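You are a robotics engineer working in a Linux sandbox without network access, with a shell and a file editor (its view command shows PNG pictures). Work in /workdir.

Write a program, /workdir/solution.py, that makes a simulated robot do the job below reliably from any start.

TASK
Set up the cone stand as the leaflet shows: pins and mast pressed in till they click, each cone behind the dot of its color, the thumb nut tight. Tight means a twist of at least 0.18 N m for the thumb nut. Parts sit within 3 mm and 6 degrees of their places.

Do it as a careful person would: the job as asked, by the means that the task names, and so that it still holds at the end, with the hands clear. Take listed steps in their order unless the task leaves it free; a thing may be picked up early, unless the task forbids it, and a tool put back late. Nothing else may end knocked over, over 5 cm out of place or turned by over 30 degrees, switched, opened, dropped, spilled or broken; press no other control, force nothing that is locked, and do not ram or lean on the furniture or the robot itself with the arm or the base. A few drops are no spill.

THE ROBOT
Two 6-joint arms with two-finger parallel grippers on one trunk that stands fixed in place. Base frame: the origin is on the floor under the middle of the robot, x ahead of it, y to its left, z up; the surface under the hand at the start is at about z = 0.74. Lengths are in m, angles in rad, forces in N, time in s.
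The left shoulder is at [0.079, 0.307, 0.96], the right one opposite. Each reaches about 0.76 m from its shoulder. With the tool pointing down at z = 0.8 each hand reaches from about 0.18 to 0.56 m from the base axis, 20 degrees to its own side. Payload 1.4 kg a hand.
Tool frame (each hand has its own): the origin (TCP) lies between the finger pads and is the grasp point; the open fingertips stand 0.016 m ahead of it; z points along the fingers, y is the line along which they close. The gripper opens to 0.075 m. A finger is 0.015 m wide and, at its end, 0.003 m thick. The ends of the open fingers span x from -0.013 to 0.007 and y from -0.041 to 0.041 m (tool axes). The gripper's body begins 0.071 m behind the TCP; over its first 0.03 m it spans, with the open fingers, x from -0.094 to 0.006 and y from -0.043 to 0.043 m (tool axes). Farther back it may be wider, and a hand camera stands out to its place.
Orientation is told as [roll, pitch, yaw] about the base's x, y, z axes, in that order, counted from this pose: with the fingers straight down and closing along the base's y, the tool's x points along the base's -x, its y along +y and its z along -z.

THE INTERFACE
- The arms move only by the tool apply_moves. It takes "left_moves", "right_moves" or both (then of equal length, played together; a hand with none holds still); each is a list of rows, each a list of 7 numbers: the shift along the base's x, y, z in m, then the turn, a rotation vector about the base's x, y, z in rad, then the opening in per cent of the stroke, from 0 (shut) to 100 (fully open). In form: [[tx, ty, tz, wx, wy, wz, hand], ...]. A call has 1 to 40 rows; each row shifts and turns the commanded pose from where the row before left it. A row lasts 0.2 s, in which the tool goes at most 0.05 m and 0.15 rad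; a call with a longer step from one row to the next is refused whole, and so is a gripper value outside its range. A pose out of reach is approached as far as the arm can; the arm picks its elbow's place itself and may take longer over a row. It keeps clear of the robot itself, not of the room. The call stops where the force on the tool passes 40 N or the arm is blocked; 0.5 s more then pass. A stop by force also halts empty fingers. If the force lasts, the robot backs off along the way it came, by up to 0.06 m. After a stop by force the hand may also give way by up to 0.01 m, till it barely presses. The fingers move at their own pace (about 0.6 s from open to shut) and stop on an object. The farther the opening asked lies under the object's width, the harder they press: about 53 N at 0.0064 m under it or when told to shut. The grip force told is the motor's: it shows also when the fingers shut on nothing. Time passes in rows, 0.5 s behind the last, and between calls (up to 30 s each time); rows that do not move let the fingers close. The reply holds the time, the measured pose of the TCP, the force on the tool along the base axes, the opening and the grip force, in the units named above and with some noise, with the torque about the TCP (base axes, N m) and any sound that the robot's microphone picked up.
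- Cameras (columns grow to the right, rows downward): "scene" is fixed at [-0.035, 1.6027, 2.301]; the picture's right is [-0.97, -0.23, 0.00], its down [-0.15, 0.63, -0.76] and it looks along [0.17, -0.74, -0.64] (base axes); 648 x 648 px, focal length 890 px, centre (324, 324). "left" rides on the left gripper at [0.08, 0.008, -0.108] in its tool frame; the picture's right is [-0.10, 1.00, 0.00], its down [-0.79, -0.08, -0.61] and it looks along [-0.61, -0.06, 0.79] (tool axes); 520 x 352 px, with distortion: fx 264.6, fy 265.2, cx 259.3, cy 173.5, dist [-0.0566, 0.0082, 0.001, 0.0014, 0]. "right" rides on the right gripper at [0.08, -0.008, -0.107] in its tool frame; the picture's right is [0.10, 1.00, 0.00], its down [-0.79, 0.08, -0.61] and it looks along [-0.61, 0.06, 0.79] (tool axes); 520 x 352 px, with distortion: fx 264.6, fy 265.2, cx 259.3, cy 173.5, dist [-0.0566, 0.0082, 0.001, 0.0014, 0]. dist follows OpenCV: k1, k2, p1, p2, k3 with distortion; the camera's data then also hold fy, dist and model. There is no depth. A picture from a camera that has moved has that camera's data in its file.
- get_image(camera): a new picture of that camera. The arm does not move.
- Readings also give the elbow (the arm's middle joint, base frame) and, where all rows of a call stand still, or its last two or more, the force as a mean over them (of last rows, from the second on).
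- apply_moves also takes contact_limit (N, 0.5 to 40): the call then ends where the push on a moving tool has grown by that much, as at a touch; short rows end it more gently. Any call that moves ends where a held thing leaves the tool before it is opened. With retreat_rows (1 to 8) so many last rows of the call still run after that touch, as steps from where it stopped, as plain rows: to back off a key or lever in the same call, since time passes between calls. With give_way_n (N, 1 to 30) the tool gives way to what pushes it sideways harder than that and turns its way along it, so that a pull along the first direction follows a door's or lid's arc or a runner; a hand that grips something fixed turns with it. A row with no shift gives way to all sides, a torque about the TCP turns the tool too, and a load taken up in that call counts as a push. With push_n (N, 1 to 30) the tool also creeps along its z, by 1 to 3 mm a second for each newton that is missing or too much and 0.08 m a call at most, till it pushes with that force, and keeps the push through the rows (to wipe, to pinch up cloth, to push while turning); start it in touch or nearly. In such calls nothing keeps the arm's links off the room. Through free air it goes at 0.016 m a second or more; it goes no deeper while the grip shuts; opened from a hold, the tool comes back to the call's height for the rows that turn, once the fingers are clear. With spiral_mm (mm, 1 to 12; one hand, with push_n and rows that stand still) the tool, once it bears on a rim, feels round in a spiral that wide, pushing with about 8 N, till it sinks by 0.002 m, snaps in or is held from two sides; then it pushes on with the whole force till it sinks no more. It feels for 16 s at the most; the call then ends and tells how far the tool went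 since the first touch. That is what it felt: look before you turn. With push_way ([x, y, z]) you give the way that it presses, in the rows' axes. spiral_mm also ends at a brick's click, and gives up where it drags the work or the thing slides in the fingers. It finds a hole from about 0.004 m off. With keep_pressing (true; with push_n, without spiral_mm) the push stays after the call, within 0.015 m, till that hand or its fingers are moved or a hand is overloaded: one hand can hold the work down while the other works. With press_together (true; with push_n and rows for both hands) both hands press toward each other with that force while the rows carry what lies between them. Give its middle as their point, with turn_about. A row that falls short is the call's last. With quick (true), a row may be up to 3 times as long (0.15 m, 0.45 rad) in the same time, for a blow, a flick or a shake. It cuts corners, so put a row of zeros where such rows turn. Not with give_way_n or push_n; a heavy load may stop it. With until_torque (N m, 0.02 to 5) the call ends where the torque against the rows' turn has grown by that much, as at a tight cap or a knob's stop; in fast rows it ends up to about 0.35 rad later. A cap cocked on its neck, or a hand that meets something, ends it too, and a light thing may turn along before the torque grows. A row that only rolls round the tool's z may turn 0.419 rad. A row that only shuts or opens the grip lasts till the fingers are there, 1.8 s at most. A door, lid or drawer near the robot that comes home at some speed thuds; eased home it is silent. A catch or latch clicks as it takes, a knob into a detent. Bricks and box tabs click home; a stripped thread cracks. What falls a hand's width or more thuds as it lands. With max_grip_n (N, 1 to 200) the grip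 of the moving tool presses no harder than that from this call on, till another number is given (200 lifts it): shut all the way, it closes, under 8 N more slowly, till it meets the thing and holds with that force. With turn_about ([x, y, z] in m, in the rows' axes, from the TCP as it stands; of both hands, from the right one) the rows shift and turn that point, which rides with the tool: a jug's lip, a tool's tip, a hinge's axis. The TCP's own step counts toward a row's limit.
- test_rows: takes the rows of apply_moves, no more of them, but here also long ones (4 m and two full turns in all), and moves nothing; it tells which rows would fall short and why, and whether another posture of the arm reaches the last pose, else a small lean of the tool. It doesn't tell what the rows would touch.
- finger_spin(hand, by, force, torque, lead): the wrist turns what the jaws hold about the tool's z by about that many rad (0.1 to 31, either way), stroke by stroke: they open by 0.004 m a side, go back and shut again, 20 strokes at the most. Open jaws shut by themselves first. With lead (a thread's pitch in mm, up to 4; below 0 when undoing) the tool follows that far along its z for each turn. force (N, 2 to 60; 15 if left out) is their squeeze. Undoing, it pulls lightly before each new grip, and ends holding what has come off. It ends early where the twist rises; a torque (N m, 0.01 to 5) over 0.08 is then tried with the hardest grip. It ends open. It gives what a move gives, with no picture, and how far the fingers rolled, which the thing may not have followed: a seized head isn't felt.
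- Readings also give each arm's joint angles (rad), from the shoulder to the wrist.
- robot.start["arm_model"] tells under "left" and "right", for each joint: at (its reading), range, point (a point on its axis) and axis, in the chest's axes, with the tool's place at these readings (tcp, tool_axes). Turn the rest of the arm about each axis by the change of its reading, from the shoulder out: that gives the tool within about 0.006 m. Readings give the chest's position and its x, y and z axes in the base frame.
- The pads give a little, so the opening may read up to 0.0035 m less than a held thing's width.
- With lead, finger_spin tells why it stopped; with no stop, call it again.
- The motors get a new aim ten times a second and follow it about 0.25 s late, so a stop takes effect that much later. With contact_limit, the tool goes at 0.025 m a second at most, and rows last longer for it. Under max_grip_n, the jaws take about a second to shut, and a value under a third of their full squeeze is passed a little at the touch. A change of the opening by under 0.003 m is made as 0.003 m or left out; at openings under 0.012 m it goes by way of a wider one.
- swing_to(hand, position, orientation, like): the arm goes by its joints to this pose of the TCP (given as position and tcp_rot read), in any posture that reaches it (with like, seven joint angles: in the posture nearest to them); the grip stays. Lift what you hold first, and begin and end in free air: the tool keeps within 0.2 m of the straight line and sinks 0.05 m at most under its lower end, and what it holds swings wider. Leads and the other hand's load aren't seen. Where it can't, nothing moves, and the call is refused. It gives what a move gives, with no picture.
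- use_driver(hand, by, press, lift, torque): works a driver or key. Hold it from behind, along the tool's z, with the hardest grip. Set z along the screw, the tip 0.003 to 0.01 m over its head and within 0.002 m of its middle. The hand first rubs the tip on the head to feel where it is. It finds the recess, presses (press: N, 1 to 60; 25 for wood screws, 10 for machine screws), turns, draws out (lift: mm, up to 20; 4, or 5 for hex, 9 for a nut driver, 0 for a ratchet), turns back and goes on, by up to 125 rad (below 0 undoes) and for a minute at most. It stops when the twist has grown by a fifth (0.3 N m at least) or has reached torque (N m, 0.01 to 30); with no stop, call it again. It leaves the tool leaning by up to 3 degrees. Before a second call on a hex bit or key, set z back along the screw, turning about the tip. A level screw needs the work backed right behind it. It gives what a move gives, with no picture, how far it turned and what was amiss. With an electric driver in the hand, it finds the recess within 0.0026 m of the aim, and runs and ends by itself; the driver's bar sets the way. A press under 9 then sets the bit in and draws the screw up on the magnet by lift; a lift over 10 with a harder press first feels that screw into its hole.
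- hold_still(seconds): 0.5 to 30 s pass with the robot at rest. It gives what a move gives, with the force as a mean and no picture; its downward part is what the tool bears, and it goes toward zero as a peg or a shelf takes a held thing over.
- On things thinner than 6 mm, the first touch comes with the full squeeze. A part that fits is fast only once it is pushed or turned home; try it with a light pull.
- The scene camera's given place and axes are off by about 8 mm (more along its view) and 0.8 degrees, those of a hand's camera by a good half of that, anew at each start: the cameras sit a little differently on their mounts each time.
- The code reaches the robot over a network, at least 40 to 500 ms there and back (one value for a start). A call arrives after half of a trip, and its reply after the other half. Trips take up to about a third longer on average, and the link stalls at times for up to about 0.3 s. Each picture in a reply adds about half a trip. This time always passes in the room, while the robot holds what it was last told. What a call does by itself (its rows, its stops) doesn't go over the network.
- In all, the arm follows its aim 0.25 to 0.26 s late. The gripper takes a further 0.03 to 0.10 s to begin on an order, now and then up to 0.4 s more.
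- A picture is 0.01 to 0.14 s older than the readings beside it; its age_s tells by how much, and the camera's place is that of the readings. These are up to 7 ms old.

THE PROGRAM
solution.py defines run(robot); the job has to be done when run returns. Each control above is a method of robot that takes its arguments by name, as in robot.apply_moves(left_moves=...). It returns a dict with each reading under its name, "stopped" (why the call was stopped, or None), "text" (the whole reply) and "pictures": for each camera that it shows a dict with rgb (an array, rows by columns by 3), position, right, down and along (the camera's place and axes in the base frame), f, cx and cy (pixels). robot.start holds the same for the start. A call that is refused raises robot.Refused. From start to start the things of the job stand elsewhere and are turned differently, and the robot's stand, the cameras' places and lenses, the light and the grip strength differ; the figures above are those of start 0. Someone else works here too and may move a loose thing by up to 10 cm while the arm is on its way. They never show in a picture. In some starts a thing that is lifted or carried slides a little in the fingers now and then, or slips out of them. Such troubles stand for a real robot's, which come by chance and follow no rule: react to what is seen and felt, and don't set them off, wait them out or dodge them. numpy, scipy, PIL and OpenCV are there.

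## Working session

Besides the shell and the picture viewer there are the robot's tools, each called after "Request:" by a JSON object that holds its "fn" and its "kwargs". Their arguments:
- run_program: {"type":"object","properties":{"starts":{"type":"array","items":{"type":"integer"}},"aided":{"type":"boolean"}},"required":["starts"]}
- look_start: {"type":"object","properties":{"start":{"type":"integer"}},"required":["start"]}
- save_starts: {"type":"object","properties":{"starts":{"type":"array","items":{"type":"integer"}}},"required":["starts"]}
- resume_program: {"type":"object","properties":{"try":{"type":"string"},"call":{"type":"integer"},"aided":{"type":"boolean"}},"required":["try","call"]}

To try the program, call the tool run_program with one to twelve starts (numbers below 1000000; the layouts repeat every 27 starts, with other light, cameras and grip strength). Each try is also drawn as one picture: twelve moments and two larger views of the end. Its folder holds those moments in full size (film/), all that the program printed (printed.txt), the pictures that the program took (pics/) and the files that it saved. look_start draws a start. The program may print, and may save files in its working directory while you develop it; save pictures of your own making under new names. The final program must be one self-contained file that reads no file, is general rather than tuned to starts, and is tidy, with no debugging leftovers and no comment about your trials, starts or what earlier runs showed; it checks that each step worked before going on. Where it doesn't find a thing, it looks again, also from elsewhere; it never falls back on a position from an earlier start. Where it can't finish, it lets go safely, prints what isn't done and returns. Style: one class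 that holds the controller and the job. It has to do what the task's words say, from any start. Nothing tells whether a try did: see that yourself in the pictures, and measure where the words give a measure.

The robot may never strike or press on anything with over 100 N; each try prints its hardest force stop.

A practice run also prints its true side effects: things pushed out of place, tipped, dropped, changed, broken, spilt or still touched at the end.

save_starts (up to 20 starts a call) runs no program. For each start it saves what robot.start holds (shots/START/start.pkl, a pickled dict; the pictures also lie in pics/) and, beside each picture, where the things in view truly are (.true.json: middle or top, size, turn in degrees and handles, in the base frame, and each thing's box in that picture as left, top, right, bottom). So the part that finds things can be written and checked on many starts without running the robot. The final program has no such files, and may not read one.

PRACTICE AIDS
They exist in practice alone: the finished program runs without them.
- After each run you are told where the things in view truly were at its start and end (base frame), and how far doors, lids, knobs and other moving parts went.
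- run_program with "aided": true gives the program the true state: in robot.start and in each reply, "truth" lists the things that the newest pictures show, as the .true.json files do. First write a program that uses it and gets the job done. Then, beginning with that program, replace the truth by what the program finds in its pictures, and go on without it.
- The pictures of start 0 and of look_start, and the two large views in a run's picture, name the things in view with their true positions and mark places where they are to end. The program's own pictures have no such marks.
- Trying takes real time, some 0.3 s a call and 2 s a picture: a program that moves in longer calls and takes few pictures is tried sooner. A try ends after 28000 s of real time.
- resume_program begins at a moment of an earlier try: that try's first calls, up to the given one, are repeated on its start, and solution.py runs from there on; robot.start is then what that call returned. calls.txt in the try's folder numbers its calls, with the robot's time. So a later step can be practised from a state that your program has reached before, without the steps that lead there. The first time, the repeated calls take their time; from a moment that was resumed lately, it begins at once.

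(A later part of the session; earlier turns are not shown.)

```bash
cd /workdir && cat src/a_geo.py src/b_vis.py
```

```text
"""Sets up the cone stand: pins, holders, cones, mast, guide bar and thumb nut.

The arms' readings are off by millimetres and degrees, so the hand cameras do the measuring.
Each camera is first tied to its fingers, then both arms are calibrated on the stand's base, and
every part is found by fitting its outline to the edges in a picture.  Poses are 4 x 4 matrices.
"""
import functools
import itertools
import math
import re
from types import SimpleNamespace as Record

import cv2
import numpy as np
from scipy.linalg import block_diag
from scipy.ndimage import distance_transform_edt
from scipy.spatial.transform import Rotation

MM = 0.001
DEG = math.pi / 180
UP = np.array([0.0, 0.0, 1.0])
TABLE, TRAY, RIM = 0.74, 0.748, 0.755   # heights of the table, a tray's floor and its rim

# ------------------------------------------------------------------------------------ poses


def turn(vector):
    """Rotation matrix of a rotation vector."""
    return cv2.Rodrigues(np.asarray(vector, float))[0]


def turn_of(matrix):
    """Rotation vector of a rotation matrix."""
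    return Rotation.from_matrix(matrix[:3, :3]).as_rotvec()


def pose(position=(0, 0, 0), rotation=np.eye(3)):
    result = np.eye(4)
    result[:3, :3], result[:3, 3] = rotation, position
    return result


def shift(x=0.0, y=0.0, z=0.0):
    return pose((x, y, z))


def spin(angle):
    return pose(rotation=turn(UP * angle))


def on_table(x, y, yaw):
    return shift(x, y, TABLE) @ spin(yaw)


def nudge(step):
    """Pose of a six-vector: a shift and a rotation vector."""
    return pose(step[:3], turn(step[3:]))


def gap(start, end):
    """The six-vector that leads from one pose to another, in the first one's axes."""
    between = inverse(start) @ end
    return np.r_[between[:3, 3], turn_of(between)]


def inverse(frame):
    return pose(-frame[:3, 3] @ frame[:3, :3], frame[:3, :3].T)


def carry(frame, points):
    return np.asarray(points) @ frame[:3, :3].T + frame[:3, 3]


def place_of(frame):
    return frame[:3, 3]


def heading(frame):
    return math.atan2(frame[1, 0], frame[0, 0])


def tilt_of(frame):
    return math.acos(min(1.0, frame[2, 2]))


def wrap(angle, period=2 * math.pi):
    return (angle + period / 2) % period - period / 2


def norm(vectors):
    return np.linalg.norm(vectors, axis=-1)


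def unit(vectors):
    return vectors / (norm(vectors)[..., None] + 1e-12)


def skew(v):
    return np.array([[0, -v[2], v[1]], [v[2], 0, -v[0]], [-v[1], v[0], 0]])


def transport(frame):
    """Matrix that turns a six-vector in a frame's axes into one in its parent's axes."""
    rotation = frame[:3, :3]
    return np.block([[rotation, skew(frame[:3, 3]) @ rotation], [np.zeros((3, 3)), rotation]])


def spread(*sigmas):
    return np.diag(np.square(sigmas))


FINGERS_DOWN = np.diag([-1.0, 1.0, -1.0])


def hand_pose(position, yaw, lean):
    """Tool pose that faces along yaw, with the fingers leaning forward from straight down."""
    return pose(position, turn(UP * yaw) @ turn([0, -lean, 0]) @ FINGERS_DOWN)


# -------------------------------------------------------------------------------------- arm

SHOULDER_OUT, UPPER_ARM, FOREARM, WRIST = 0.02, 0.264, (0.245, 0.06), 0.074
WRIST_TO_TOOL = np.array([0.044, 0.0, 0.1663])
TOOL_AXES = np.array([[0, 0, 1.0], [0, 1, 0], [-1, 0, 0]])
JOINT_LOW = np.array([-2.0, -1.535, 0.035, -1.535, 0.035, -2.059])
JOINT_HIGH = np.array([2.0, 2.059, 3.054, 1.535, 3.106, 2.059])
JOINT_LAG = np.array([6, 13, 10, 10, 10, 8]) * 1e-3   # how far friction keeps each joint behind
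JOINT_STIFFNESS = np.array([80, 80, 80, 10, 10, 10.0])
# An arm's errors, and how large they may be: the joints' offsets, three joints' sag under the arm's
# weight, the tool's six-vector and the shoulder's shift.
ARM_ERRORS = np.r_[15, 20, 12, 50, 40, 50, 3, 3, 3, 2, 1, 3, 8, 4, 12, 30, 30, 30] * 1e-3


def shoulder(side):
    """Where the first joint's axis is; side is 1 for the right arm and -1 for the left."""
    return np.array([0.06, -0.3 * side, 0.96])


def forward(side, q):
    """Tool pose, joint places and joint axes for six joint angles."""
    first = turn((0, 0, side * q[0]))
    upper = first @ turn((0, q[1], 0))
    fore = upper @ turn((0, q[2] - math.pi / 2, 0))
    wrist = fore @ turn((0, q[3], 0))
    swung = wrist @ turn((0, 0, side * (math.pi / 2 - q[4])))
    tool = swung @ turn((side * q[5], 0, 0)) @ TOOL_AXES
    places = np.cumsum([shoulder(side), SHOULDER_OUT * first[:, 0], UPPER_ARM * upper[:, 2],
                        fore @ (FOREARM[0], 0, FOREARM[1]), WRIST * wrist[:, 0], 0 * UP], axis=0)
    axes = np.array([side * UP, *[first[:, 1]] * 3, -side * wrist[:, 2], side * swung[:, 0]])
    return pose(places[5] + tool @ WRIST_TO_TOOL, tool), places, axes


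def backward(side, tool):
    """Joint angles for a tool pose, or None if it is too far."""
    wrist = carry(tool, -WRIST_TO_TOOL) - shoulder(side)
    swing = math.atan2(wrist[1], wrist[0])
    m = turn((0, 0, -swing)) @ tool[:3, :3] @ TOOL_AXES.T
    pitch = math.atan2(-m[2, 0], m[0, 0])
    out = math.hypot(wrist[0], wrist[1]) - SHOULDER_OUT - WRIST * math.cos(pitch)
    up = wrist[2] + WRIST * math.sin(pitch)
    fore = math.hypot(*FOREARM)
    cosine = (out * out + up * up - UPPER_ARM ** 2 - fore ** 2) / (2 * UPPER_ARM * fore)
    if abs(cosine) > 1:
        return None
    bend = math.acos(cosine)
    q2 = math.atan2(out, up) - math.atan2(fore * math.sin(bend), UPPER_ARM + fore * cosine)
    q3 = bend + math.atan2(FOREARM[1], FOREARM[0])
    return np.array([side * swing, q2, q3, pitch - q2 - q3 + math.pi / 2,
                     math.pi / 2 - side * math.asin(max(-1.0, min(1.0, m[1, 0]))),
                     side * math.atan2(-m[1, 2], m[1, 1])])


def joint_room(q):
    """How far the joints are from their ends and the elbow from being stretched."""
    if q is None:
        return -1.0
    return min((q - JOINT_LOW).min(), (JOINT_HIGH - q).min(), (q[2] - 0.4) / 3)


def lead_for(side, q, point, force):
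    """How far the command must lead the soft joints for them to put a force on a point."""
    _, places, axes = forward(side, q)
    return (np.cross(point - places, force) * axes).sum(1) / JOINT_STIFFNESS


def weight_torques(q):
    """Rough torque of the arm's own weight on the shoulder, elbow and wrist."""
    fore = q[1] + q[2] - math.pi / 2
    wrist = 1.6 * math.cos(fore + q[3])
    elbow = wrist + 4.5 * math.cos(fore - 0.24)
    return np.array([elbow + 7.6 * math.sin(q[1]), elbow, wrist])


def joint_errors(errors, q):
    """True minus read joint angles."""
    return errors[:6] + np.r_[0, errors[6:9] * weight_torques(q), 0, 0]


def true_tool(side, errors, q):
    return pose(errors[15:]) @ forward(side, q + joint_errors(errors, q))[0] @ nudge(errors[9:15])


def arm_doubt(side):
    """The covariance of an arm's errors, given that straight ahead they move the TCP by little."""
    tool = hand_pose(shoulder(side) + (0.3, 0, -0.08), 0, 0)
    q = backward(side, tool)
    slopes = np.array([place_of(true_tool(side, 1e-5 * axis, q) - tool) for axis in np.eye(18)]) / 1e-5
    return np.linalg.inv(spread(*1 / ARM_ERRORS) + slopes @ slopes.T / (3 * MM) ** 2)


def read_joints(side, errors, tool):
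    """The joint readings at which the tool truly has this pose, or None."""
    true = backward(side, pose(-errors[15:]) @ tool @ inverse(nudge(errors[9:15])))
    if true is None:
        return None
    return true - joint_errors(errors, true - errors[:6])


# -------------------------------------------------------------------------------- clearance

FINGER_BALLS = 24


@functools.lru_cache(64)
def hand_balls(opening):
    """Balls (x, y, z, radius) in the tool frame that fill the fingers, gripper and camera."""
    finger = [(4, 1.5, 13, 3), (-4, 1.5, 13, 3), (3, 3, 0, 4), (-12, 3, 0, 4), (2, 5, -15, 6),
              (-25, 5, -15, 6), (-2, 9, -35, 10), (-22, 9, -35, 10), (-40, 7, -35, 8),
              (-6, 14, -58, 15), (-32, 14, -58, 15), (-58, 12, -58, 14)]
    balls = [(x, s * (y + opening / MM / 2), z, r) for x, y, z, r in finger for s in (-1, 1)]
    balls += [(x, y, -85, 20) for x in (-12, -44, -76) for y in (-28, 0, 28)]
    balls += [(-44, 0, -125, 35), (-44, 0, -165, 38), (-95, 0, -165, 35)]
    balls += [(x, 0, -118, 9) for x in (0, 20, 40, 60)] + [(88, 0, -118, 19)]
    return np.array(balls) * MM


def block(frame, half_x, half_y, radius, low, high):
    """An upright obstacle with a rounded rectangle as its footprint."""
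    return [*frame[:2, 3], heading(frame), half_x, half_y, radius, low, high]


def floor(height):
    return block(shift(0.6), 0.45, 1.2, 0.0, 0.6, height)


def clearance(balls, blocks):
    """Least distance from any of the balls to any of the blocks."""
    x, y, yaw, half_x, half_y, radius, low, high = np.asarray(blocks).T
    dx, dy, z = balls[:, :1] - x, balls[:, 1:2] - y, balls[:, 2:3]
    along = np.maximum(abs(dx * np.cos(yaw) + dy * np.sin(yaw)) - half_x, 0)
    across = np.maximum(abs(dy * np.cos(yaw) - dx * np.sin(yaw)) - half_y, 0)
    beside, above = np.hypot(along, across) - radius, np.maximum(low - z, z - high)
    outside = np.hypot(np.maximum(beside, 0), np.maximum(above, 0))
    return (outside + np.minimum(np.maximum(beside, above), 0) - balls[:, 3:]).min()


def apart(balls, others):
    """Least distance between two sets of balls."""
    return (norm(balls[:, None, :3] - others[:, :3]) - balls[:, 3:] - others[:, 3]).min()


def limb_balls(side, q):
    """Balls along the forearm and the hand, as wide as the robot keeps its arms apart."""
    flange, places, _ = forward(side, q)
    line = [*np.linspace(places[2], places[3], 7), *np.linspace(places[4], carry(flange, (-0.044, 0, -0.09)), 4)]
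    return np.c_[line, np.full(len(line), 0.075)]

# --------------------------------------------------------------------------------- pictures

def make_shot(picture, camera):
    """A picture with its lens, the camera's pose and the layers that the edge search uses."""
    rgb = np.ascontiguousarray(picture['rgb'])
    smooth = cv2.GaussianBlur(rgb.astype(np.float32), (0, 0), 0.8)
    logs = cv2.GaussianBlur(np.log(smooth + 15), (0, 0), 1.0)
    return Record(rgb=rgb, smooth=smooth, camera=camera, hidden=np.zeros(rgb.shape[:2], np.uint8),
                  slope_u=cv2.Sobel(logs, -1, 1, 0) / 8, slope_v=cv2.Sobel(logs, -1, 0, 1) / 8,
                  focal=np.array([picture['f'], picture.get('fy', picture['f'])]),
                  centre=np.array([picture['cx'], picture['cy']]),
                  lens=np.array(picture.get('dist', np.zeros(5)), float))


def project(shot, points):
    """Pixels of points; those far outside the view all land outside the picture."""
    local = carry(inverse(shot.camera), points)
    flat = np.clip(local[..., :2] / np.maximum(local[..., 2:], 1e-3), -1.6, 1.6)
    x, y = flat[..., 0], flat[..., 1]
    k1, k2, p1, p2, k3 = shot.lens
    r = x * x + y * y
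    gain = 1 + r * (k1 + r * (k2 + r * k3))
    bent = np.stack([x * gain + 2 * p1 * x * y + p2 * (r + 2 * x * x),
                     y * gain + 2 * p2 * x * y + p1 * (r + 2 * y * y)], -1)
    return bent * shot.focal + shot.centre


def rays(shot, pixels):
    matrix = np.array([[shot.focal[0], 0, shot.centre[0]], [0, shot.focal[1], shot.centre[1]],
                       [0, 0, 1]])
    flat = cv2.undistortPoints(np.reshape(pixels, (-1, 1, 2)).astype(float), matrix, shot.lens)
    return np.c_[flat[:, 0], np.ones(len(flat))] @ shot.camera[:3, :3].T


def on_level(shot, pixels, height):
    """Where the rays of pixels meet a level plane."""
    way, eye = rays(shot, pixels), place_of(shot.camera)
    return eye + way * (height - eye[2]) / np.minimum(way[:, 2:], -1e-3)


def sample(layer, pixels):
    grid = np.float32(pixels).reshape(-1, pixels.shape[-2], 2)
    values = cv2.remap(layer, grid, None, cv2.INTER_LINEAR)
    return values.reshape(pixels.shape[:-1] + layer.shape[2:])


def in_view(shot, pixels, hidden=None):
    hidden = shot.hidden if hidden is None else hidden
    size = np.array(hidden.shape[::-1])
    index = np.clip(np.round(pixels), 0, size - 1).astype(int)
    inside = ((pixels > 3) & (pixels < size - 4)).all(-1)
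    return inside & (hidden[index[..., 1], index[..., 0]] == 0)


def cover(mask, shot, points, border=2):
    """Marks the convex hull of points in a mask."""
    hull = cv2.convexHull(np.int32(np.round(project(shot, points))))
    cv2.fillConvexPoly(mask, hull, 1)
    cv2.polylines(mask, [hull], True, 1, 2 * border + 1)


# An outline is an array of rows (point, tangent, shade).  Seen from the camera, it runs
# counterclockwise round what it bounds; shade is 1 where that is darker than its surround,
# -1 where it is lighter and 0 where it may be either.

def line(start, end, count, shade=0):
    start, end = np.array(start, float), np.array(end, float)
    steps = (np.arange(count)[:, None] + 1) / (count + 1)
    return np.c_[start + steps * (end - start), np.tile([*unit(end - start), shade], (count, 1))]


def arc(centre, radius, count, shade=0, middle=0.0, half=math.pi):
    angles = middle + half * (2 * np.arange(count) + 1 - count) / count
    out = np.c_[np.cos(angles), np.sin(angles), np.zeros(count)]
    return np.c_[centre + radius * out, np.cross(UP, out), np.full(count, shade)]


def frame_lines(centre, half_x, half_y, counts, shade=0):
    corners = centre + np.array([[1, -1, 0], [1, 1, 0], [-1, 1, 0], [-1, -1, 0]]) * (half_x, half_y, 0)
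    return np.vstack([line(corners[i], corners[(i + 1) % 4], counts[i % 2], shade) for i in range(4)])


def trace(shot, frame, outline):
    """Points, pixels, outward normals and shades of an outline at a pose."""
    rows = outline(carry(inverse(frame), place_of(shot.camera)))
    points = carry(frame, rows[:, :3])
    pixels = project(shot, points)
    along = unit(project(shot, points + 1e-4 * rows[:, 3:6] @ frame[:3, :3].T) - pixels)
    return points, pixels, np.c_[-along[:, 1], along[:, 0]], rows[:, 6]


def edge_strength(shot, pixels, normals, shades):
    """0 to 1: how clearly an edge of the right direction and shade lies at each pixel."""
    du, dv = sample(shot.slope_u, pixels), sample(shot.slope_v, pixels)
    across = du * normals[:, :1] + dv * normals[:, 1:]
    along = dv * normals[:, :1] - du * normals[:, 1:]
    right_way = across.sum(-1) * shades >= 0
    return np.clip((norm(across) - 0.7 * norm(along)) * right_way / 0.08, 0, 1)


def best_shift(views, frames, outline, offsets):
    """The pose, among all shifted by the offsets, whose outline lies best on edges in the views."""
    def scores(frame, shot, hidden):
        points, _, normals, shades = trace(shot, frame, outline)
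        pixels = project(shot, points + offsets[:, None])
        seen = in_view(shot, pixels, hidden)
        return (edge_strength(shot, pixels, normals, shades) * seen).sum(1) / (
            0.7 * seen.sum(1) + 0.3 * seen.sum(1).max() + 1)

    table = np.array([sum(scores(frame, *view) for view in views) for frame in frames])
    row, column = np.unravel_index(table.argmax(), table.shape)
    return pose(offsets[column]) @ frames[row]


def grid(step, *reaches):
    axes = [np.arange(-round(reach / step), round(reach / step) + 1) * step for reach in reaches]
    return np.stack(np.meshgrid(*axes), -1).reshape(-1, len(reaches))


def find_edges(shot, pixels, normals, shades, reach):
    """Offset along each normal of the strongest edge within reach, and its contrast."""
    steps = np.arange(-reach - 1, reach + 1.01, 0.5)
    profile = sample(shot.smooth, pixels[:, None] + steps[:, None] * normals[:, None])
    rise = profile[:, 2:] - profile[:, :-2]
    height = norm(rise) * (rise.sum(-1) * shades[:, None] >= 0)
    steps = steps[1:-1]
    peak = (height[:, 1:-1] >= height[:, :-2]) & (height[:, 1:-1] >= height[:, 2:])
    best = (peak * height[:, 1:-1] / (1 + (steps[1:-1] / reach) ** 2)).argmax(1)
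    rows = np.arange(len(pixels))
    before, top, after = height[rows, best], height[rows, best + 1], height[rows, best + 2]
    offsets = steps[best + 1] + 0.25 * (before - after) / np.minimum(before - 2 * top + after, -1e-6)
    found = peak[rows, best]
    return np.where(found, offsets, 0), found * top / (profile[rows, best + 2].mean(-1) + 15)


def sighting(shot, hidden, outline, frame, lever=np.eye(6)):
    """An outline that should show at a pose in a shot; the lever turns the unknowns into its move."""
    return Record(shot=shot, hidden=hidden, outline=outline, frame=frame, lever=lever)


def adjust(sights, doubt, reaches=(5, 4, 3, 2, 2)):
    """Finds the unknowns that lay all sights' outlines on edges; doubt is their covariance before.

    Light and blur make things look a little wider or slimmer, so each sight's swell is fitted too.
    Returns the unknowns and their covariance.  Each sight is left with its fitted pose, the count of
    its points in view, and the number and the share of those that found an edge.
    """
    size = len(doubt)
    known = block_diag(np.linalg.inv(doubt), np.eye(len(sights)) / 0.6 ** 2)
    state = np.zeros(len(known))

    def misses(k, extra=0.0):
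        sight = sights[k]
        frame = sight.frame @ nudge(sight.lever @ state[:size] + extra)
        return ((project(sight.shot, carry(frame, sight.points)) - sight.goals) * sight.normals).sum(1) + state[size + k]

    for reach in reaches:
        for sight in sights:
            frame = sight.frame @ nudge(sight.lever @ state[:size])
            points, pixels, normals, shades = trace(sight.shot, frame, sight.outline)
            offsets, contrast = find_edges(sight.shot, pixels, normals, shades, reach)
            seen = in_view(sight.shot, pixels, sight.hidden)
            sight.points, sight.normals = carry(inverse(frame), points)[seen], normals[seen]
            sight.goals = (pixels + offsets[:, None] * normals)[seen]
            sight.trust = np.clip((contrast[seen] - 0.03) / 0.12, 0, 1)
        for _ in range(3):
            information, pull = known, known @ state
            for k, sight in enumerate(sights):
                miss = misses(k)
                slopes = np.zeros((len(state), len(miss)))
                slopes[:size] = sight.lever.T @ [(misses(k, 1e-5 * axis) - miss) / 1e-5 for axis in np.eye(6)]
                slopes[size + k] = 1
                weighted = slopes * sight.trust / (1 + (3 * miss / reach) ** 2) ** 2 / (0.6 ** 2 + CORR * len(miss))
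                information, pull = information + weighted @ slopes.T, pull + weighted @ miss
            state = state - np.linalg.solve(information, pull)
    for k, sight in enumerate(sights):
        sight.count, sight.hits = len(sight.trust), int(((abs(misses(k)) < 0.8) & (sight.trust > 0.15)).sum())
        sight.share, sight.frame = sight.hits / max(sight.count, 1), sight.frame @ nudge(sight.lever @ state[:size])
    return state[:size], np.linalg.inv(information)[:size, :size]


CORR = 0.0


def fit_outline(view, outline, start, doubt, reaches=(4, 3, 2, 2)):
    """Fits one outline in a view, which is a shot and the mask of what is hidden in it."""
    fit = sighting(*view, outline, start)
    fit.doubt = adjust([fit], doubt, reaches)[1]
    return fit


# ---------------------------------------------------------------------------------- gripper

# The open fingers' outline as the left camera sees it (mm, tool frame); the right is its mirror.
FINGER_CORNERS = np.array([
    (7.5, -66.3, -63.7), (7.0, -45.0, -11.6), (7.0, -40.2, 15.8), (6.0, -37.9, 16.3),
    (-6.0, -37.4, 15.0), (-60.5, -39.7, -52.4), (-67.2, 41.2, -46.7), (-6.0, 37.4, 14.3),
    (5.6, 37.9, 16.9), (6.9, 40.2, 16.1), (7.2, 45.0, -11.9), (7.2, 62.4, -53.4),
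    (8.5, 2.8, -64.3), (7.9, 27.5, -63.9)]) * MM
FINGER_EDGES = [(0, 1, 10), (1, 2, 6), (2, 3, 2), (3, 4, 3), (4, 5, 14), (6, 7, 14), (7, 8, 3),
                (8, 9, 2), (9, 10, 6), (10, 11, 10), (12, 13, 6)]
STROKE = 0.075


def finger_outline(side):
    corners = FINGER_CORNERS * (1, -side, 1)
    rows = np.vstack([line(corners[a], corners[b], count, 1) for a, b, count in FINGER_EDGES])
    rows[:, 3:6] *= side
    return lambda eye: rows


def gripper_pieces(opening):
    """Corners of convex pieces that together fill the gripper, in the tool frame."""
    tip = [(7, 0, 16.5), (7, 3, 16.5), (-6, 0, 15.5), (-6, 3, 15.5)]
    knee = [(7.5, 0, -12), (7.5, 8, -12), (-30, 0, -12), (-30, 5, -12)]
    root = [(8, 2, -53), (8, 28, -53), (8, 2, -75), (8, 30, -75), (-75, 2, -60), (-75, 30, -75)]
    pieces = [(np.array(piece) * MM + (0, opening / 2, 0)) * (1, s, 1)
              for piece in (tip + knee, knee + root) for s in (-1, 1)]
    wide = max(0.05, opening / 2 + 0.03)
    return pieces + [np.array([(x, y, z) for x in (0.009, -0.09) for y in (-wide, wide)
                               for z in (-0.062, -0.1)])]


# ------------------------------------------------------------------------------------- base
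# Its frame lies on the table under its middle; x points away from the row of dots.

BASE_HALF = (0.066, 0.146)
BASE_TOP, SOCKET_TOP = 0.021, 0.045
SLOTS = np.array([1.5, 0.5, -0.5, -1.5]) * 0.072
HOLES = np.array([(-0.016, y, BASE_TOP) for y in SLOTS])
DOTS = np.array([(-0.056, y, BASE_TOP) for y in SLOTS])
SOCKET = np.array([0.043, 0.0, SOCKET_TOP])
PLAIN = np.array([(x, y, BASE_TOP) for x in (-0.036, 0.005) for y in np.linspace(-0.13, 0.13, 9)])
BASE_EDGES = np.vstack([arc(hole, 4 * MM, 16, 1) for hole in HOLES]
                       + [arc(dot, 5.9 * MM, 20, 1) for dot in DOTS]
                       + [frame_lines(SOCKET, 6.3 * MM, 6.3 * MM, (5, 5), 1),
                          frame_lines(SOCKET, 14.9 * MM, 14.9 * MM, (6, 6)),
                          frame_lines(UP * BASE_TOP, *BASE_HALF, (30, 14))])
# How much red, green and blue a spot of each colour takes from the base's cream.
SPOTS = {'yellow': (0.05, 0.25, 0.97), 'green': (0.71, 0.37, 0.59), 'red': (0.2, 0.71, 0.68),
         'blue': (0.79, 0.59, 0.16), 'dark': (0.56, 0.57, 0.6)}


def base_outline(eye):
    return BASE_EDGES


def base_marks(shot):
    """Small spots on a light ground: their pixels, places and colour names."""
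    low = shot.smooth.min(2)
    marks = []
    for size in (15, 41):
        kernel = cv2.getStructuringElement(cv2.MORPH_RECT, (size, size))
        ground = cv2.morphologyEx(shot.smooth, cv2.MORPH_CLOSE, kernel)
        spots = np.uint8((low < 0.74 * ground.min(2)) & (shot.hidden == 0))
        count, labels, stats, middles = cv2.connectedComponentsWithStats(spots)
        for index in range(1, count):
            left, top, width, height, area = stats[index]
            if area < 6 or max(width, height) > 1.3 * size or area < 0.5 * width * height:
                continue
            place = on_level(shot, middles[index], TABLE + BASE_TOP)[0]
            depth = carry(inverse(shot.camera), place)[2]
            if not 4 * MM < max(width, height) * depth / shot.focal[0] < 22 * MM:
                continue
            u, v = np.round(middles[index]).astype(int)
            loss = unit(1 - shot.smooth[v, u] / (ground[v, u] + 1))
            name = min(SPOTS, key=lambda key: norm(loss - SPOTS[key]))
            if all(norm(mark.pixel - middles[index]) > 3 for mark in marks):
                marks.append(Record(pixel=middles[index], place=place, colour=name))
    return marks


def find_base(shot, colours=None):
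    """The base's rough pose and its dots' colours from left to right, or None.

    With the colours known, two dots are enough; without them all four have to show.
    """
    marks = base_marks(shot)
    dots = [mark for mark in marks if mark.colour != 'dark']
    if len(dots) < 2:
        return None
    places = np.array([complex(*mark.place[:2]) for mark in marks])
    model = np.array([complex(*point[:2]) for point in (*DOTS, *HOLES)])
    best = None
    for one in dots:
        for other in dots:
            slots = (0, 3) if colours is None else [colours.index(m.colour) for m in (one, other)]
            if slots[0] >= slots[1]:
                continue
            start, end = complex(*one.place[:2]), complex(*other.place[:2])
            factor = (end - start) / (model[slots[1]] - model[slots[0]])
            if not 0.8 < abs(factor) < 1.25 or abs(np.angle(factor)) > 60 * DEG:
                continue
            apart = abs((start + factor * (model - model[slots[0]]))[:, None] - places)
            match = [marks[row.argmin()] if row.min() < 8 * MM else None for row in apart]
            names = [mark and mark.colour for mark in match[:4]]
            if colours is None and set(names) != set(SPOTS) - {'dark'}:
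                continue
            names = colours or names
            pairs = [(point, mark.pixel) for point, mark, name
                     in zip((*DOTS, *HOLES), match, names + ['dark'] * 4) if mark and mark.colour == name]
            if best is None or len(pairs) > len(best[0]):
                middle = start - factor * model[slots[0]]
                best = pairs, shift(middle.real, middle.imag, TABLE) @ spin(np.angle(factor)), names
    if best is None:
        return None
    pairs, start, names = best
    points, pixels = map(np.array, zip(*pairs))
    frame, known = start, np.linalg.inv(spread(0.05, 0.05, 0.01, 0.04, 0.04, 0.3))
    for _ in range(6):
        miss = (project(shot, carry(frame, points)) - pixels).ravel()
        slopes = np.array([(project(shot, carry(frame @ nudge(1e-5 * axis), points)) - pixels).ravel()
                           - miss for axis in np.eye(6)]) / 1e-5
        frame = frame @ nudge(-np.linalg.solve(known + slopes @ slopes.T,
                                               slopes @ miss + known @ gap(start, frame)))
    return Record(frame=frame, colours=names, marks=len(pairs))
```

```bash
cd /workdir && cat src/c_parts.py
```

```text
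# ------------------------------------------------------------------------------------ parts
# A part's frame lies in the middle of its underside, with z up; the bar runs along its y.

# The stacked convex pieces of each kind: half x, half y, lower and upper radius, low, high (mm).
SHAPES = {'pin': [(0, 0, 4, 4, 0, 12), (0, 0, 6, 6, 12, 79), (0, 0, 6, 4, 79, 82)],
          'mast': [(6, 6, 0, 0, 0, 169), (0, 0, 2.8, 2.8, 169, 190)],
          'holder': [(0, 0, 26.5, 26.5, 0, 3.7), (0, 0, 21.2, 17.6, 3.7, 30)],
          'cone': [(0, 0, 27.3, 20.4, 9, 75), (0, 0, 14.3, 14.3, 75, 86)],
          'bar': [(11, 122, 0, 0, 0, 16)],
          'nut': [(0, 0, 12.9, 12.9, 0, 15)],
          'rack': [(15, 115, 0, 0, 0, 16)],
          'block': [(20, 20, 0, 0, 0, 30)],
          'base': [(66, 146, 0, 0, 0, 21)],
          'socket': [(15, 15, 0, 0, 0, 24)]}
# Circles on a kind's top: y, radius (mm) and shade.
RINGS = {'pin': [(0, 4, -1)], 'holder': [(0, 6.7, 1)], 'cone': [(0, 11.9, 1)], 'nut': [(0, 3.4, 1)],
         'bar': [(y, 5, -1) for y in (-108, -36, 36, 108)] + [(0, 3.3, 1)]}
SHADES = {'holder': 1, 'nut': 1}
SUNK = {('pin', 'rack'): 11.9, ('pin', 'base'): 11.9, ('mast', 'rack'): 30, ('mast', 'base'): 24}
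RACK_SEATS = {'pin': [shift(0, y, 0.004) for y in (0.09, 0.03, -0.03, -0.09)], 'mast': [shift(0.08, 0.03)]}


def piece_corners(half_x, half_y, lower, upper, low, high):
    count = 32 if lower else 4
    angles = (np.arange(count) + 0.5) * 2 * math.pi / count
    out = np.c_[np.cos(angles), np.sin(angles)]
    return np.vstack([np.c_[np.sign(out) * (half_x, half_y) + radius * out, np.full(count, z)]
                      for radius, z in ((lower, low), (upper, high))]) * MM


def creases(piece, eye, spacing):
    """The edges between a box's top and its sides, where both faces show well from an eye."""
    middle, half = piece.mean(0), np.ptp(piece, axis=0) / 2
    corner, beyond = middle + np.sign(eye - middle) * half, abs(eye - middle) - half
    rows = []
    for along, across in ((0, 1), (1, 0)):
        if min(beyond[2] * half[across], beyond[across] * half[2]) > 0.75 * spacing * norm(corner - eye):
            end = corner - 2 * (corner - middle) * np.eye(3)[along]
            rows.append(line(corner, end, int(norm(np.cross(end - corner, unit(corner + end - 2 * eye))) / spacing)))
    return rows


def silhouette(kind):
    """The outline of a kind as seen from an eye: its rings, and its pieces' rims and creases."""
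    pieces = [piece_corners(*piece) for piece in SHAPES[kind]]
    top = SHAPES[kind][-1][-1] * MM

    def outline(eye):
        ahead = unit(UP * top / 2 - eye)
        across = unit(np.cross(ahead, (0.123, 0.456, 0.789)))
        spacing = norm(UP * top / 2 - eye) / 130

        def flat(points):
            return (points - eye) @ np.c_[np.cross(ahead, across), across] / np.maximum(
                (points - eye) @ ahead, 1e-3)[:, None]

        rims = [piece[cv2.convexHull(np.float32(100 * flat(piece)), returnPoints=False)[:, 0]]
                for piece in pieces]
        rings = [(np.array([0, y * MM, top]), radius * MM, shade) for y, radius, shade in RINGS.get(kind, ())
                 if eye[2] - top > 0.15 * norm(eye)]
        rows = [arc(centre, radius, int(5 * radius / spacing) + 1, shade) for centre, radius, shade in rings]
        rows += [row for piece in pieces if len(piece) == 8 for row in creases(piece, eye, spacing)]
        for rim in rims:
            edges = np.roll(rim, -1, 0) - rim
            lengths = norm(np.cross(edges, unit(rim - eye)))
            ends = np.cumsum(lengths)
            at = np.arange(spacing / 2, ends[-1], spacing)
            index = np.searchsorted(ends, at)
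            points = rim[index] + edges[index] * (1 - (ends[index] - at) / lengths[index])[:, None]
            free = np.minimum(ends[index] - at, at - ends[index] + lengths[index]) > (
                0.5 * spacing * (len(rim) < 9))
            for centre, radius, _ in rings:
                free &= norm(points - centre) > 1.05 * radius
            for other in rims:
                if other is not rim:
                    walls = unit(np.cross(other - eye, np.roll(other, -1, 0) - eye))
                    free &= ((points - eye) @ walls.T).max(1) > 0.4 * spacing
            rows.append(np.c_[points, unit(edges[index]), np.full(len(at), SHADES.get(kind, 0))][free])
        return np.vstack(rows)

    return outline


def filling(kind):
    """Balls (x, y, z, radius) that fill a kind."""
    balls = []
    for half_x, half_y, radius, _, low, high in SHAPES[kind]:
        size = min(half_x + radius, (high - low) / 2, 12)
        inner = piece_corners(max(half_x - size, 0), 0, max(radius - size, 1e-3), 0, 0, 0)[:32:4] / MM
        balls += [(x, y + along, z, size) for x, y, _ in np.unique(inner.round(1) + 0.0, axis=0)
                  for along in np.linspace(-1, 1, 1 + half_y // 10) * max(half_y - size, 0)
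                  for z in np.linspace(low + size, high - size, max(1, int((high - low) / size / 1.5)))]
    return np.array(balls) * MM


OUTLINES = {kind: silhouette(kind) for kind in SHAPES}
HULLS = {kind: np.vstack([piece_corners(*piece) for piece in SHAPES[kind]]) for kind in SHAPES}
BALLS = {kind: filling(kind) for kind in SHAPES}


class Part:
    """A thing of the job.  It lies loose, sits in a parent or is held by a hand."""

    def __init__(self, kind, colour=None, parent=None, seat=None):
        self.kind, self.colour, self.done = kind, colour, False
        self.frame, self.last = None, (0.4, 0.0, TABLE)    # no frame: it is lost
        self.parent, self.seat = parent, seat              # seat: its pose in the parent's frame
        self.place, self.refits = None, 0                  # the place that it has gone into
        self.hand, self.grip = None, None                  # grip: its pose in the tool's frame
        self.hold, self.doubt = None, None                 # the grip without the arm's error, its covariance


def outline_of(part, sunk=None):
    """A part's outline without what is sunk in its parent."""
    sunk = SUNK.get((part.kind, part.parent and part.parent.kind), -1) * MM if sunk is None else sunk
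    return lambda eye: (lambda rows: rows[rows[:, 2] >= sunk])(OUTLINES[part.kind](eye))


def balls_at(frame, balls):
    return np.c_[carry(frame, balls[:, :3]), balls[:, 3]]


def blocks_of(part):
    if tilt_of(part.frame) > 40 * DEG:
        return [block(shift(x, y), 0, 0, radius, z - radius, z + radius)
                for x, y, z, radius in balls_at(part.frame, BALLS[part.kind])]
    blocks = []
    for half_x, half_y, radius, _, low, high in np.array(SHAPES[part.kind]) * MM:
        middle = part.frame @ shift(z=(low + high) / 2)
        rise = (high - low) / 2 + abs(middle[2, :2]) @ (half_x + radius, half_y + radius)
        blocks.append(block(middle, half_x, half_y, radius, middle[2, 3] - rise, middle[2, 3] + rise))
    return blocks


# ---------------------------------------------------------------------------------- finding

# Against the base's cream: log of red and of blue over green, tolerance, least and most green.
TINTS = {'dark': (-0.04, 0.12, 0.2, 0.0, 0.42), 'wood': (0.27, -0.12, 0.18, 0.1, 0.62),
         'teal': (-0.75, 0.1, 0.35, 0.2, 1.2), 'yellow': (0.24, -1.15, 0.55, 0.2, 1.0),
         'green': (-0.67, -0.44, 0.33, 0.15, 0.9), 'red': (1.15, 0.1, 0.6, 0.05, 0.6),
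         'blue': (-0.58, 0.6, 0.33, 0.1, 0.7)}
# For each kind: its tint, and the height, half x, half y and radius of its middle section (mm).
SECTIONS = {'holder': ('dark', 14, 0, 0, 20), 'nut': ('dark', 11, 0, 0, 11), 'cone': (None, 35, 0, 0, 22),
            'bar': ('teal', 15, 9, 120, 0), 'rack': ('wood', 16, 13, 113, 0)}
TRAY_HALF, CELL = 0.13, 0.004
CELLS = np.stack(np.meshgrid(np.arange(0.1, 0.86, CELL), np.arange(-0.76, 0.76, CELL), indexing='ij'), -1)


def tint_mask(shot, tint):
    red, blue, tolerance, least, most = TINTS[tint]
    r, g, b = np.moveaxis((shot.smooth + 1) / shot.hand.cream, 2, 0)
    near = np.hypot(np.log(r / g) - red, np.log(b / g) - blue) < tolerance
    return np.float32(near & (g > least) & (g < most))


def best_patches(layer, half_x, half_y, radius, yaws, count):
    """Poses on the table, best first, where a map of the cells shows a rounded rectangle."""
    size = int((math.hypot(half_x, half_y) + radius) / CELL) + 6
    x, y = np.mgrid[-size:size + 1, -size:size + 1] * CELL
    scores = []
    for yaw in yaws:
        out = np.hypot(np.maximum(abs(x * math.cos(yaw) + y * math.sin(yaw)) - half_x, 0),
                       np.maximum(abs(y * math.cos(yaw) - x * math.sin(yaw)) - half_y, 0)) - radius
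        inside, around = out <= 0, (out > 2 * CELL) & (out < 5 * CELL)
        scores.append(cv2.filter2D(np.float32(layer), -1, inside / inside.sum() - 0.6 * around / around.sum()))
    best, frames = np.max(scores, 0), []
    while len(frames) < count and best.max() > 0.25:
        i, j = np.unravel_index(best.argmax(), best.shape)
        frames.append(shift(*CELLS[i, j], TABLE + 4 * MM) @ spin(yaws[np.argmax([s[i, j] for s in scores])]))
        best[norm(CELLS - CELLS[i, j]) < 1.5 * (half_x + radius)] = 0
    return frames


def likely_places(views, kind, tint, count):
    """Upright poses, best first, where the views agree on a patch of the tint of the kind's size."""
    height, half_x, half_y, radius = np.array(SECTIONS[kind][1:]) * MM
    points = np.dstack([CELLS, np.full(CELLS.shape[:2], TABLE + height)])
    votes, sights = 0, 0
    for shot, hidden in views:
        pixels = project(shot, points)
        weight = in_view(shot, pixels, hidden) / norm(points - place_of(shot.camera)) ** 2
        votes, sights = votes + weight * sample(tint_mask(shot, tint), pixels), sights + weight
    return best_patches(votes / (sights + 0.3), half_x, half_y, radius, np.arange(-90, 90, 4 if half_y else 180) * DEG, count)


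def sight_of(shot, hidden, outline, frame):
    """How well an outline at a pose shows in a shot: its visible points times their share."""
    if carry(inverse(shot.camera), place_of(frame))[2] < 0.02:
        return 0.0
    seen = in_view(shot, trace(shot, frame, outline)[1], hidden)
    return seen.sum() * seen.mean()


def match(view, outline, frame, offsets, doubt):
    """Fits an outline in a view, starting at the best of the shifted poses."""
    start = best_shift([view], [frame], outline, offsets)
    return fit_outline(view, outline, start, doubt, (5, 4, 3, 2, 2))


def fuse(fits):
    """One pose from fits in several shots, whose cameras are each a little off."""
    fits = sorted(fits, key=lambda fit: -fit.share)
    best, information, pull = fits[0], 0, 0
    for fit in fits:
        if fit.share > 0.7 * best.share and norm(gap(best.frame, fit.frame)[:3]) < 0.02:
            lever = transport(inverse(fit.frame) @ fit.shot.camera)
            weight = np.linalg.inv(4 * fit.doubt + lever @ spread(*[0.002] * 3, *[0.01] * 3) @ lever.T)
            information, pull = information + weight, pull + weight @ gap(best.frame, fit.frame)
    return Record(frame=best.frame @ nudge(np.linalg.solve(information, pull)),
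                  share=np.mean([fit.share for fit in fits[:2]]))


def ground_colours(views):
    """The ground's brightness and warmth in each cell, as logarithms."""
    points = np.dstack([CELLS, np.full(CELLS.shape[:2], TRAY)])
    layers = []
    for shot, hidden in views:
        pixels = project(shot, points)
        red, green, blue = np.moveaxis(np.log((sample(shot.smooth, pixels) + 1) / shot.hand.cream), 2, 0)
        layers.append(np.ma.array([green, red - blue], mask=[~in_view(shot, pixels, hidden)] * 2))
    middle = np.ma.median(np.ma.stack(layers), 0)
    nearest = tuple(distance_transform_edt(np.ma.getmaskarray(middle[0]), return_indices=True)[1])
    return np.dstack([cv2.medianBlur(np.float32(layer.data[nearest]), 5) for layer in middle])


def ground_map(colours, base):
    """The trays' poses and, for each cell, whether it is bare table and whether it is in a tray."""
    around = carry(base, frame_lines(0 * UP, 0.095, 0.16, (20, 10))[:, :3])
    light, warmth = np.moveaxis(colours - np.median(on_map(colours, around), 0), 2, 0)
    trays = best_patches(warmth < -0.18, TRAY_HALF, TRAY_HALF, 0, np.arange(-30, 31) * DEG, 2)
    points = np.dstack([CELLS, np.zeros(CELLS.shape[:2])])
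    out = np.min([np.ones(light.shape)] + [abs(carry(inverse(tray), points)[..., :2]).max(-1) - TRAY_HALF
                                           for tray in trays], 0)
    alike, steps = np.exp(-(light / 0.4) ** 2 - (warmth / 0.1) ** 2), []
    for slope in np.linspace(-0.2, 0.2, 41):
        depth = CELLS[..., 0] + slope * CELLS[..., 1]
        for edge in np.arange(0.13, base[0, 3] - 0.04, CELL):
            band = (abs(depth - edge) < 4 * CELL) & (abs(CELLS[..., 1]) < 0.5) & (out > 0.01)
            steps.append(((alike[band] - 0.4) @ np.sign(depth[band] - edge), slope, edge))
    _, slope, edge = max(steps)
    bare = (abs(warmth) < 0.075) & (CELLS[..., 0] + slope * CELLS[..., 1] > edge) & (out > 0.008)
    return trays, bare, out < 0


def rim_blocks(tray):
    return [block(tray @ spin(k * math.pi / 2) @ shift(TRAY_HALF + 2 * MM), 2 * MM, TRAY_HALF, 0, TABLE, RIM)
            for k in range(4)]


def on_map(layer, points):
    index = np.clip(np.round((points[:, :2] - CELLS[0, 0]) / CELL), 0, np.array(layer.shape[:2]) - 1).astype(int)
    return layer[index[:, 0], index[:, 1]]


def clutter_blocks(known, behind):
    """Blocks along the rims of whatever hides the ground behind a line, such as the leaflet."""
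    unknown = cv2.morphologyEx(np.uint8(~known), cv2.MORPH_OPEN, np.ones((9, 9), np.uint8))
    inner = cv2.erode(unknown, np.ones((7, 7), np.uint8))
    rim = (inner > cv2.erode(inner, np.ones((13, 13), np.uint8))) & (CELLS[..., 0] > behind)
    return [block(shift(x, y), 0, 0, 0.02, TABLE, TABLE + 0.17) for x, y in CELLS[::6, ::6][rim[::6, ::6]]
            if math.hypot(x - 0.06, abs(y) - 0.3) < 0.8]


# ----------------------------------------------------------------------------------- grasps

def grip_spec(height, ahead, width, wide, lift, force, leans, azimuths=range(0, 360, 15), turns=None):
    """How a kind is held.

    The pads' middle lies at a height on it and ahead of the TCP; the fingers open wide, close to
    its width and lift it (all in mm).  The first of the leans is the best.  The hand may face along
    the azimuths in its frame, and it fits its place at the turns (all in degrees).
    """
    return Record(height=height * MM, ahead=ahead * MM, width=width * MM, wide=wide * MM, lift=lift * MM,
                  force=force, leans=leans, azimuths=azimuths, turns=turns or azimuths)


GRIPS = {'pin': grip_spec(62, 0, 11.5, 38, 24, 60, (25, 18, 32, 38, 44, 50)),
         'holder': grip_spec(27, 0, 39, 54, 25, 30, (12, 3, 20, 28, 35, 41, 46)),
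         'cone': grip_spec(66, 0, 45, 66, 25, 20, (15, 5, 23, 30, 36, 42, 48)),
         'mast': grip_spec(140, 0, 11.5, 38, 40, 60, (18, 10, 25, 31, 37, 43, 49), range(0, 360, 90)),
         'bar': grip_spec(12, 9, 22, 36, 30, 40, (15, 5, 23, 30, 35, 40, 44), (90, 270), (0, 180)),
         'nut': grip_spec(11.5, 9, 25, 42, 30, 28, (20, 12, 26, 32, 38, 44)),
         'socket': grip_spec(17, 4, 30, 56, 0, 50, (20, 10, 28, 35, 41, 47), (0,))}
HOVER = 0.012
# Where a part is tried, one after the other, against where it should fit: x, y (mm) and yaw (degrees).
PECKS = np.array([(0, 0, 0), (0, 0, 0), (0, 0, 0), (0.9, 0, 1.5), (-0.9, 0, -1.5), (0, 0.9, 3), (0, -0.9, -3),
                  (1.2, 1.2, 0), (-1.2, -1.2, 2), (1.2, -1.2, -2), (-1.2, 1.2, 0)]) * (MM, MM, DEG)


def plain_grip(part, lean):
    """An upright part's pose in the frame of a tool that holds it with a lean (degrees)."""
    spec = GRIPS[part.kind]
    return inverse(hand_pose(UP * spec.height, spec.azimuths[0] * DEG, lean * DEG) @ shift(z=-spec.ahead))


def between_pads(part, grip):
    """A part's pose in the tool's frame after the closing pads have squared and centred it."""
    height = shift(z=GRIPS[part.kind].height)
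    point, up = carry(grip, place_of(height)) * (1, 0, 1), unit(grip[:3, 2] * (1, 0, 1))
    across = unit(np.cross(up, grip[:3, 0]))
    if SHAPES[part.kind][0][0]:
        across = max((0, 1, 0), (0, -1, 0), np.cross(up, (0, 1, 0)), np.cross(up, (0, -1, 0)), key=across.dot)
    return pose(point, np.c_[np.cross(across, up), across, up]) @ inverse(height)


def new_place(kind, parent, seat, entry=0, free=0, deep=0, lookouts=0, slack=3, colour=None):
    """Where a part goes: a seat in its parent's frame, or in the robot's for no parent.

    Counted from its seat up, the part first meets its counterpart at entry, stops sliding freely at
    free, and is safely in below deep.  The other hand watches from so many lookouts while it is
    lined up to within the slack (all in mm).
    """
    return Record(kind=kind, parent=parent, seat=seat, entry=entry * MM, free=free * MM, deep=deep * MM,
                  lookouts=lookouts, slack=slack * MM, colour=colour)


def place_frame(place):
    return place.seat if place.parent is None else place.parent.frame @ place.seat
```

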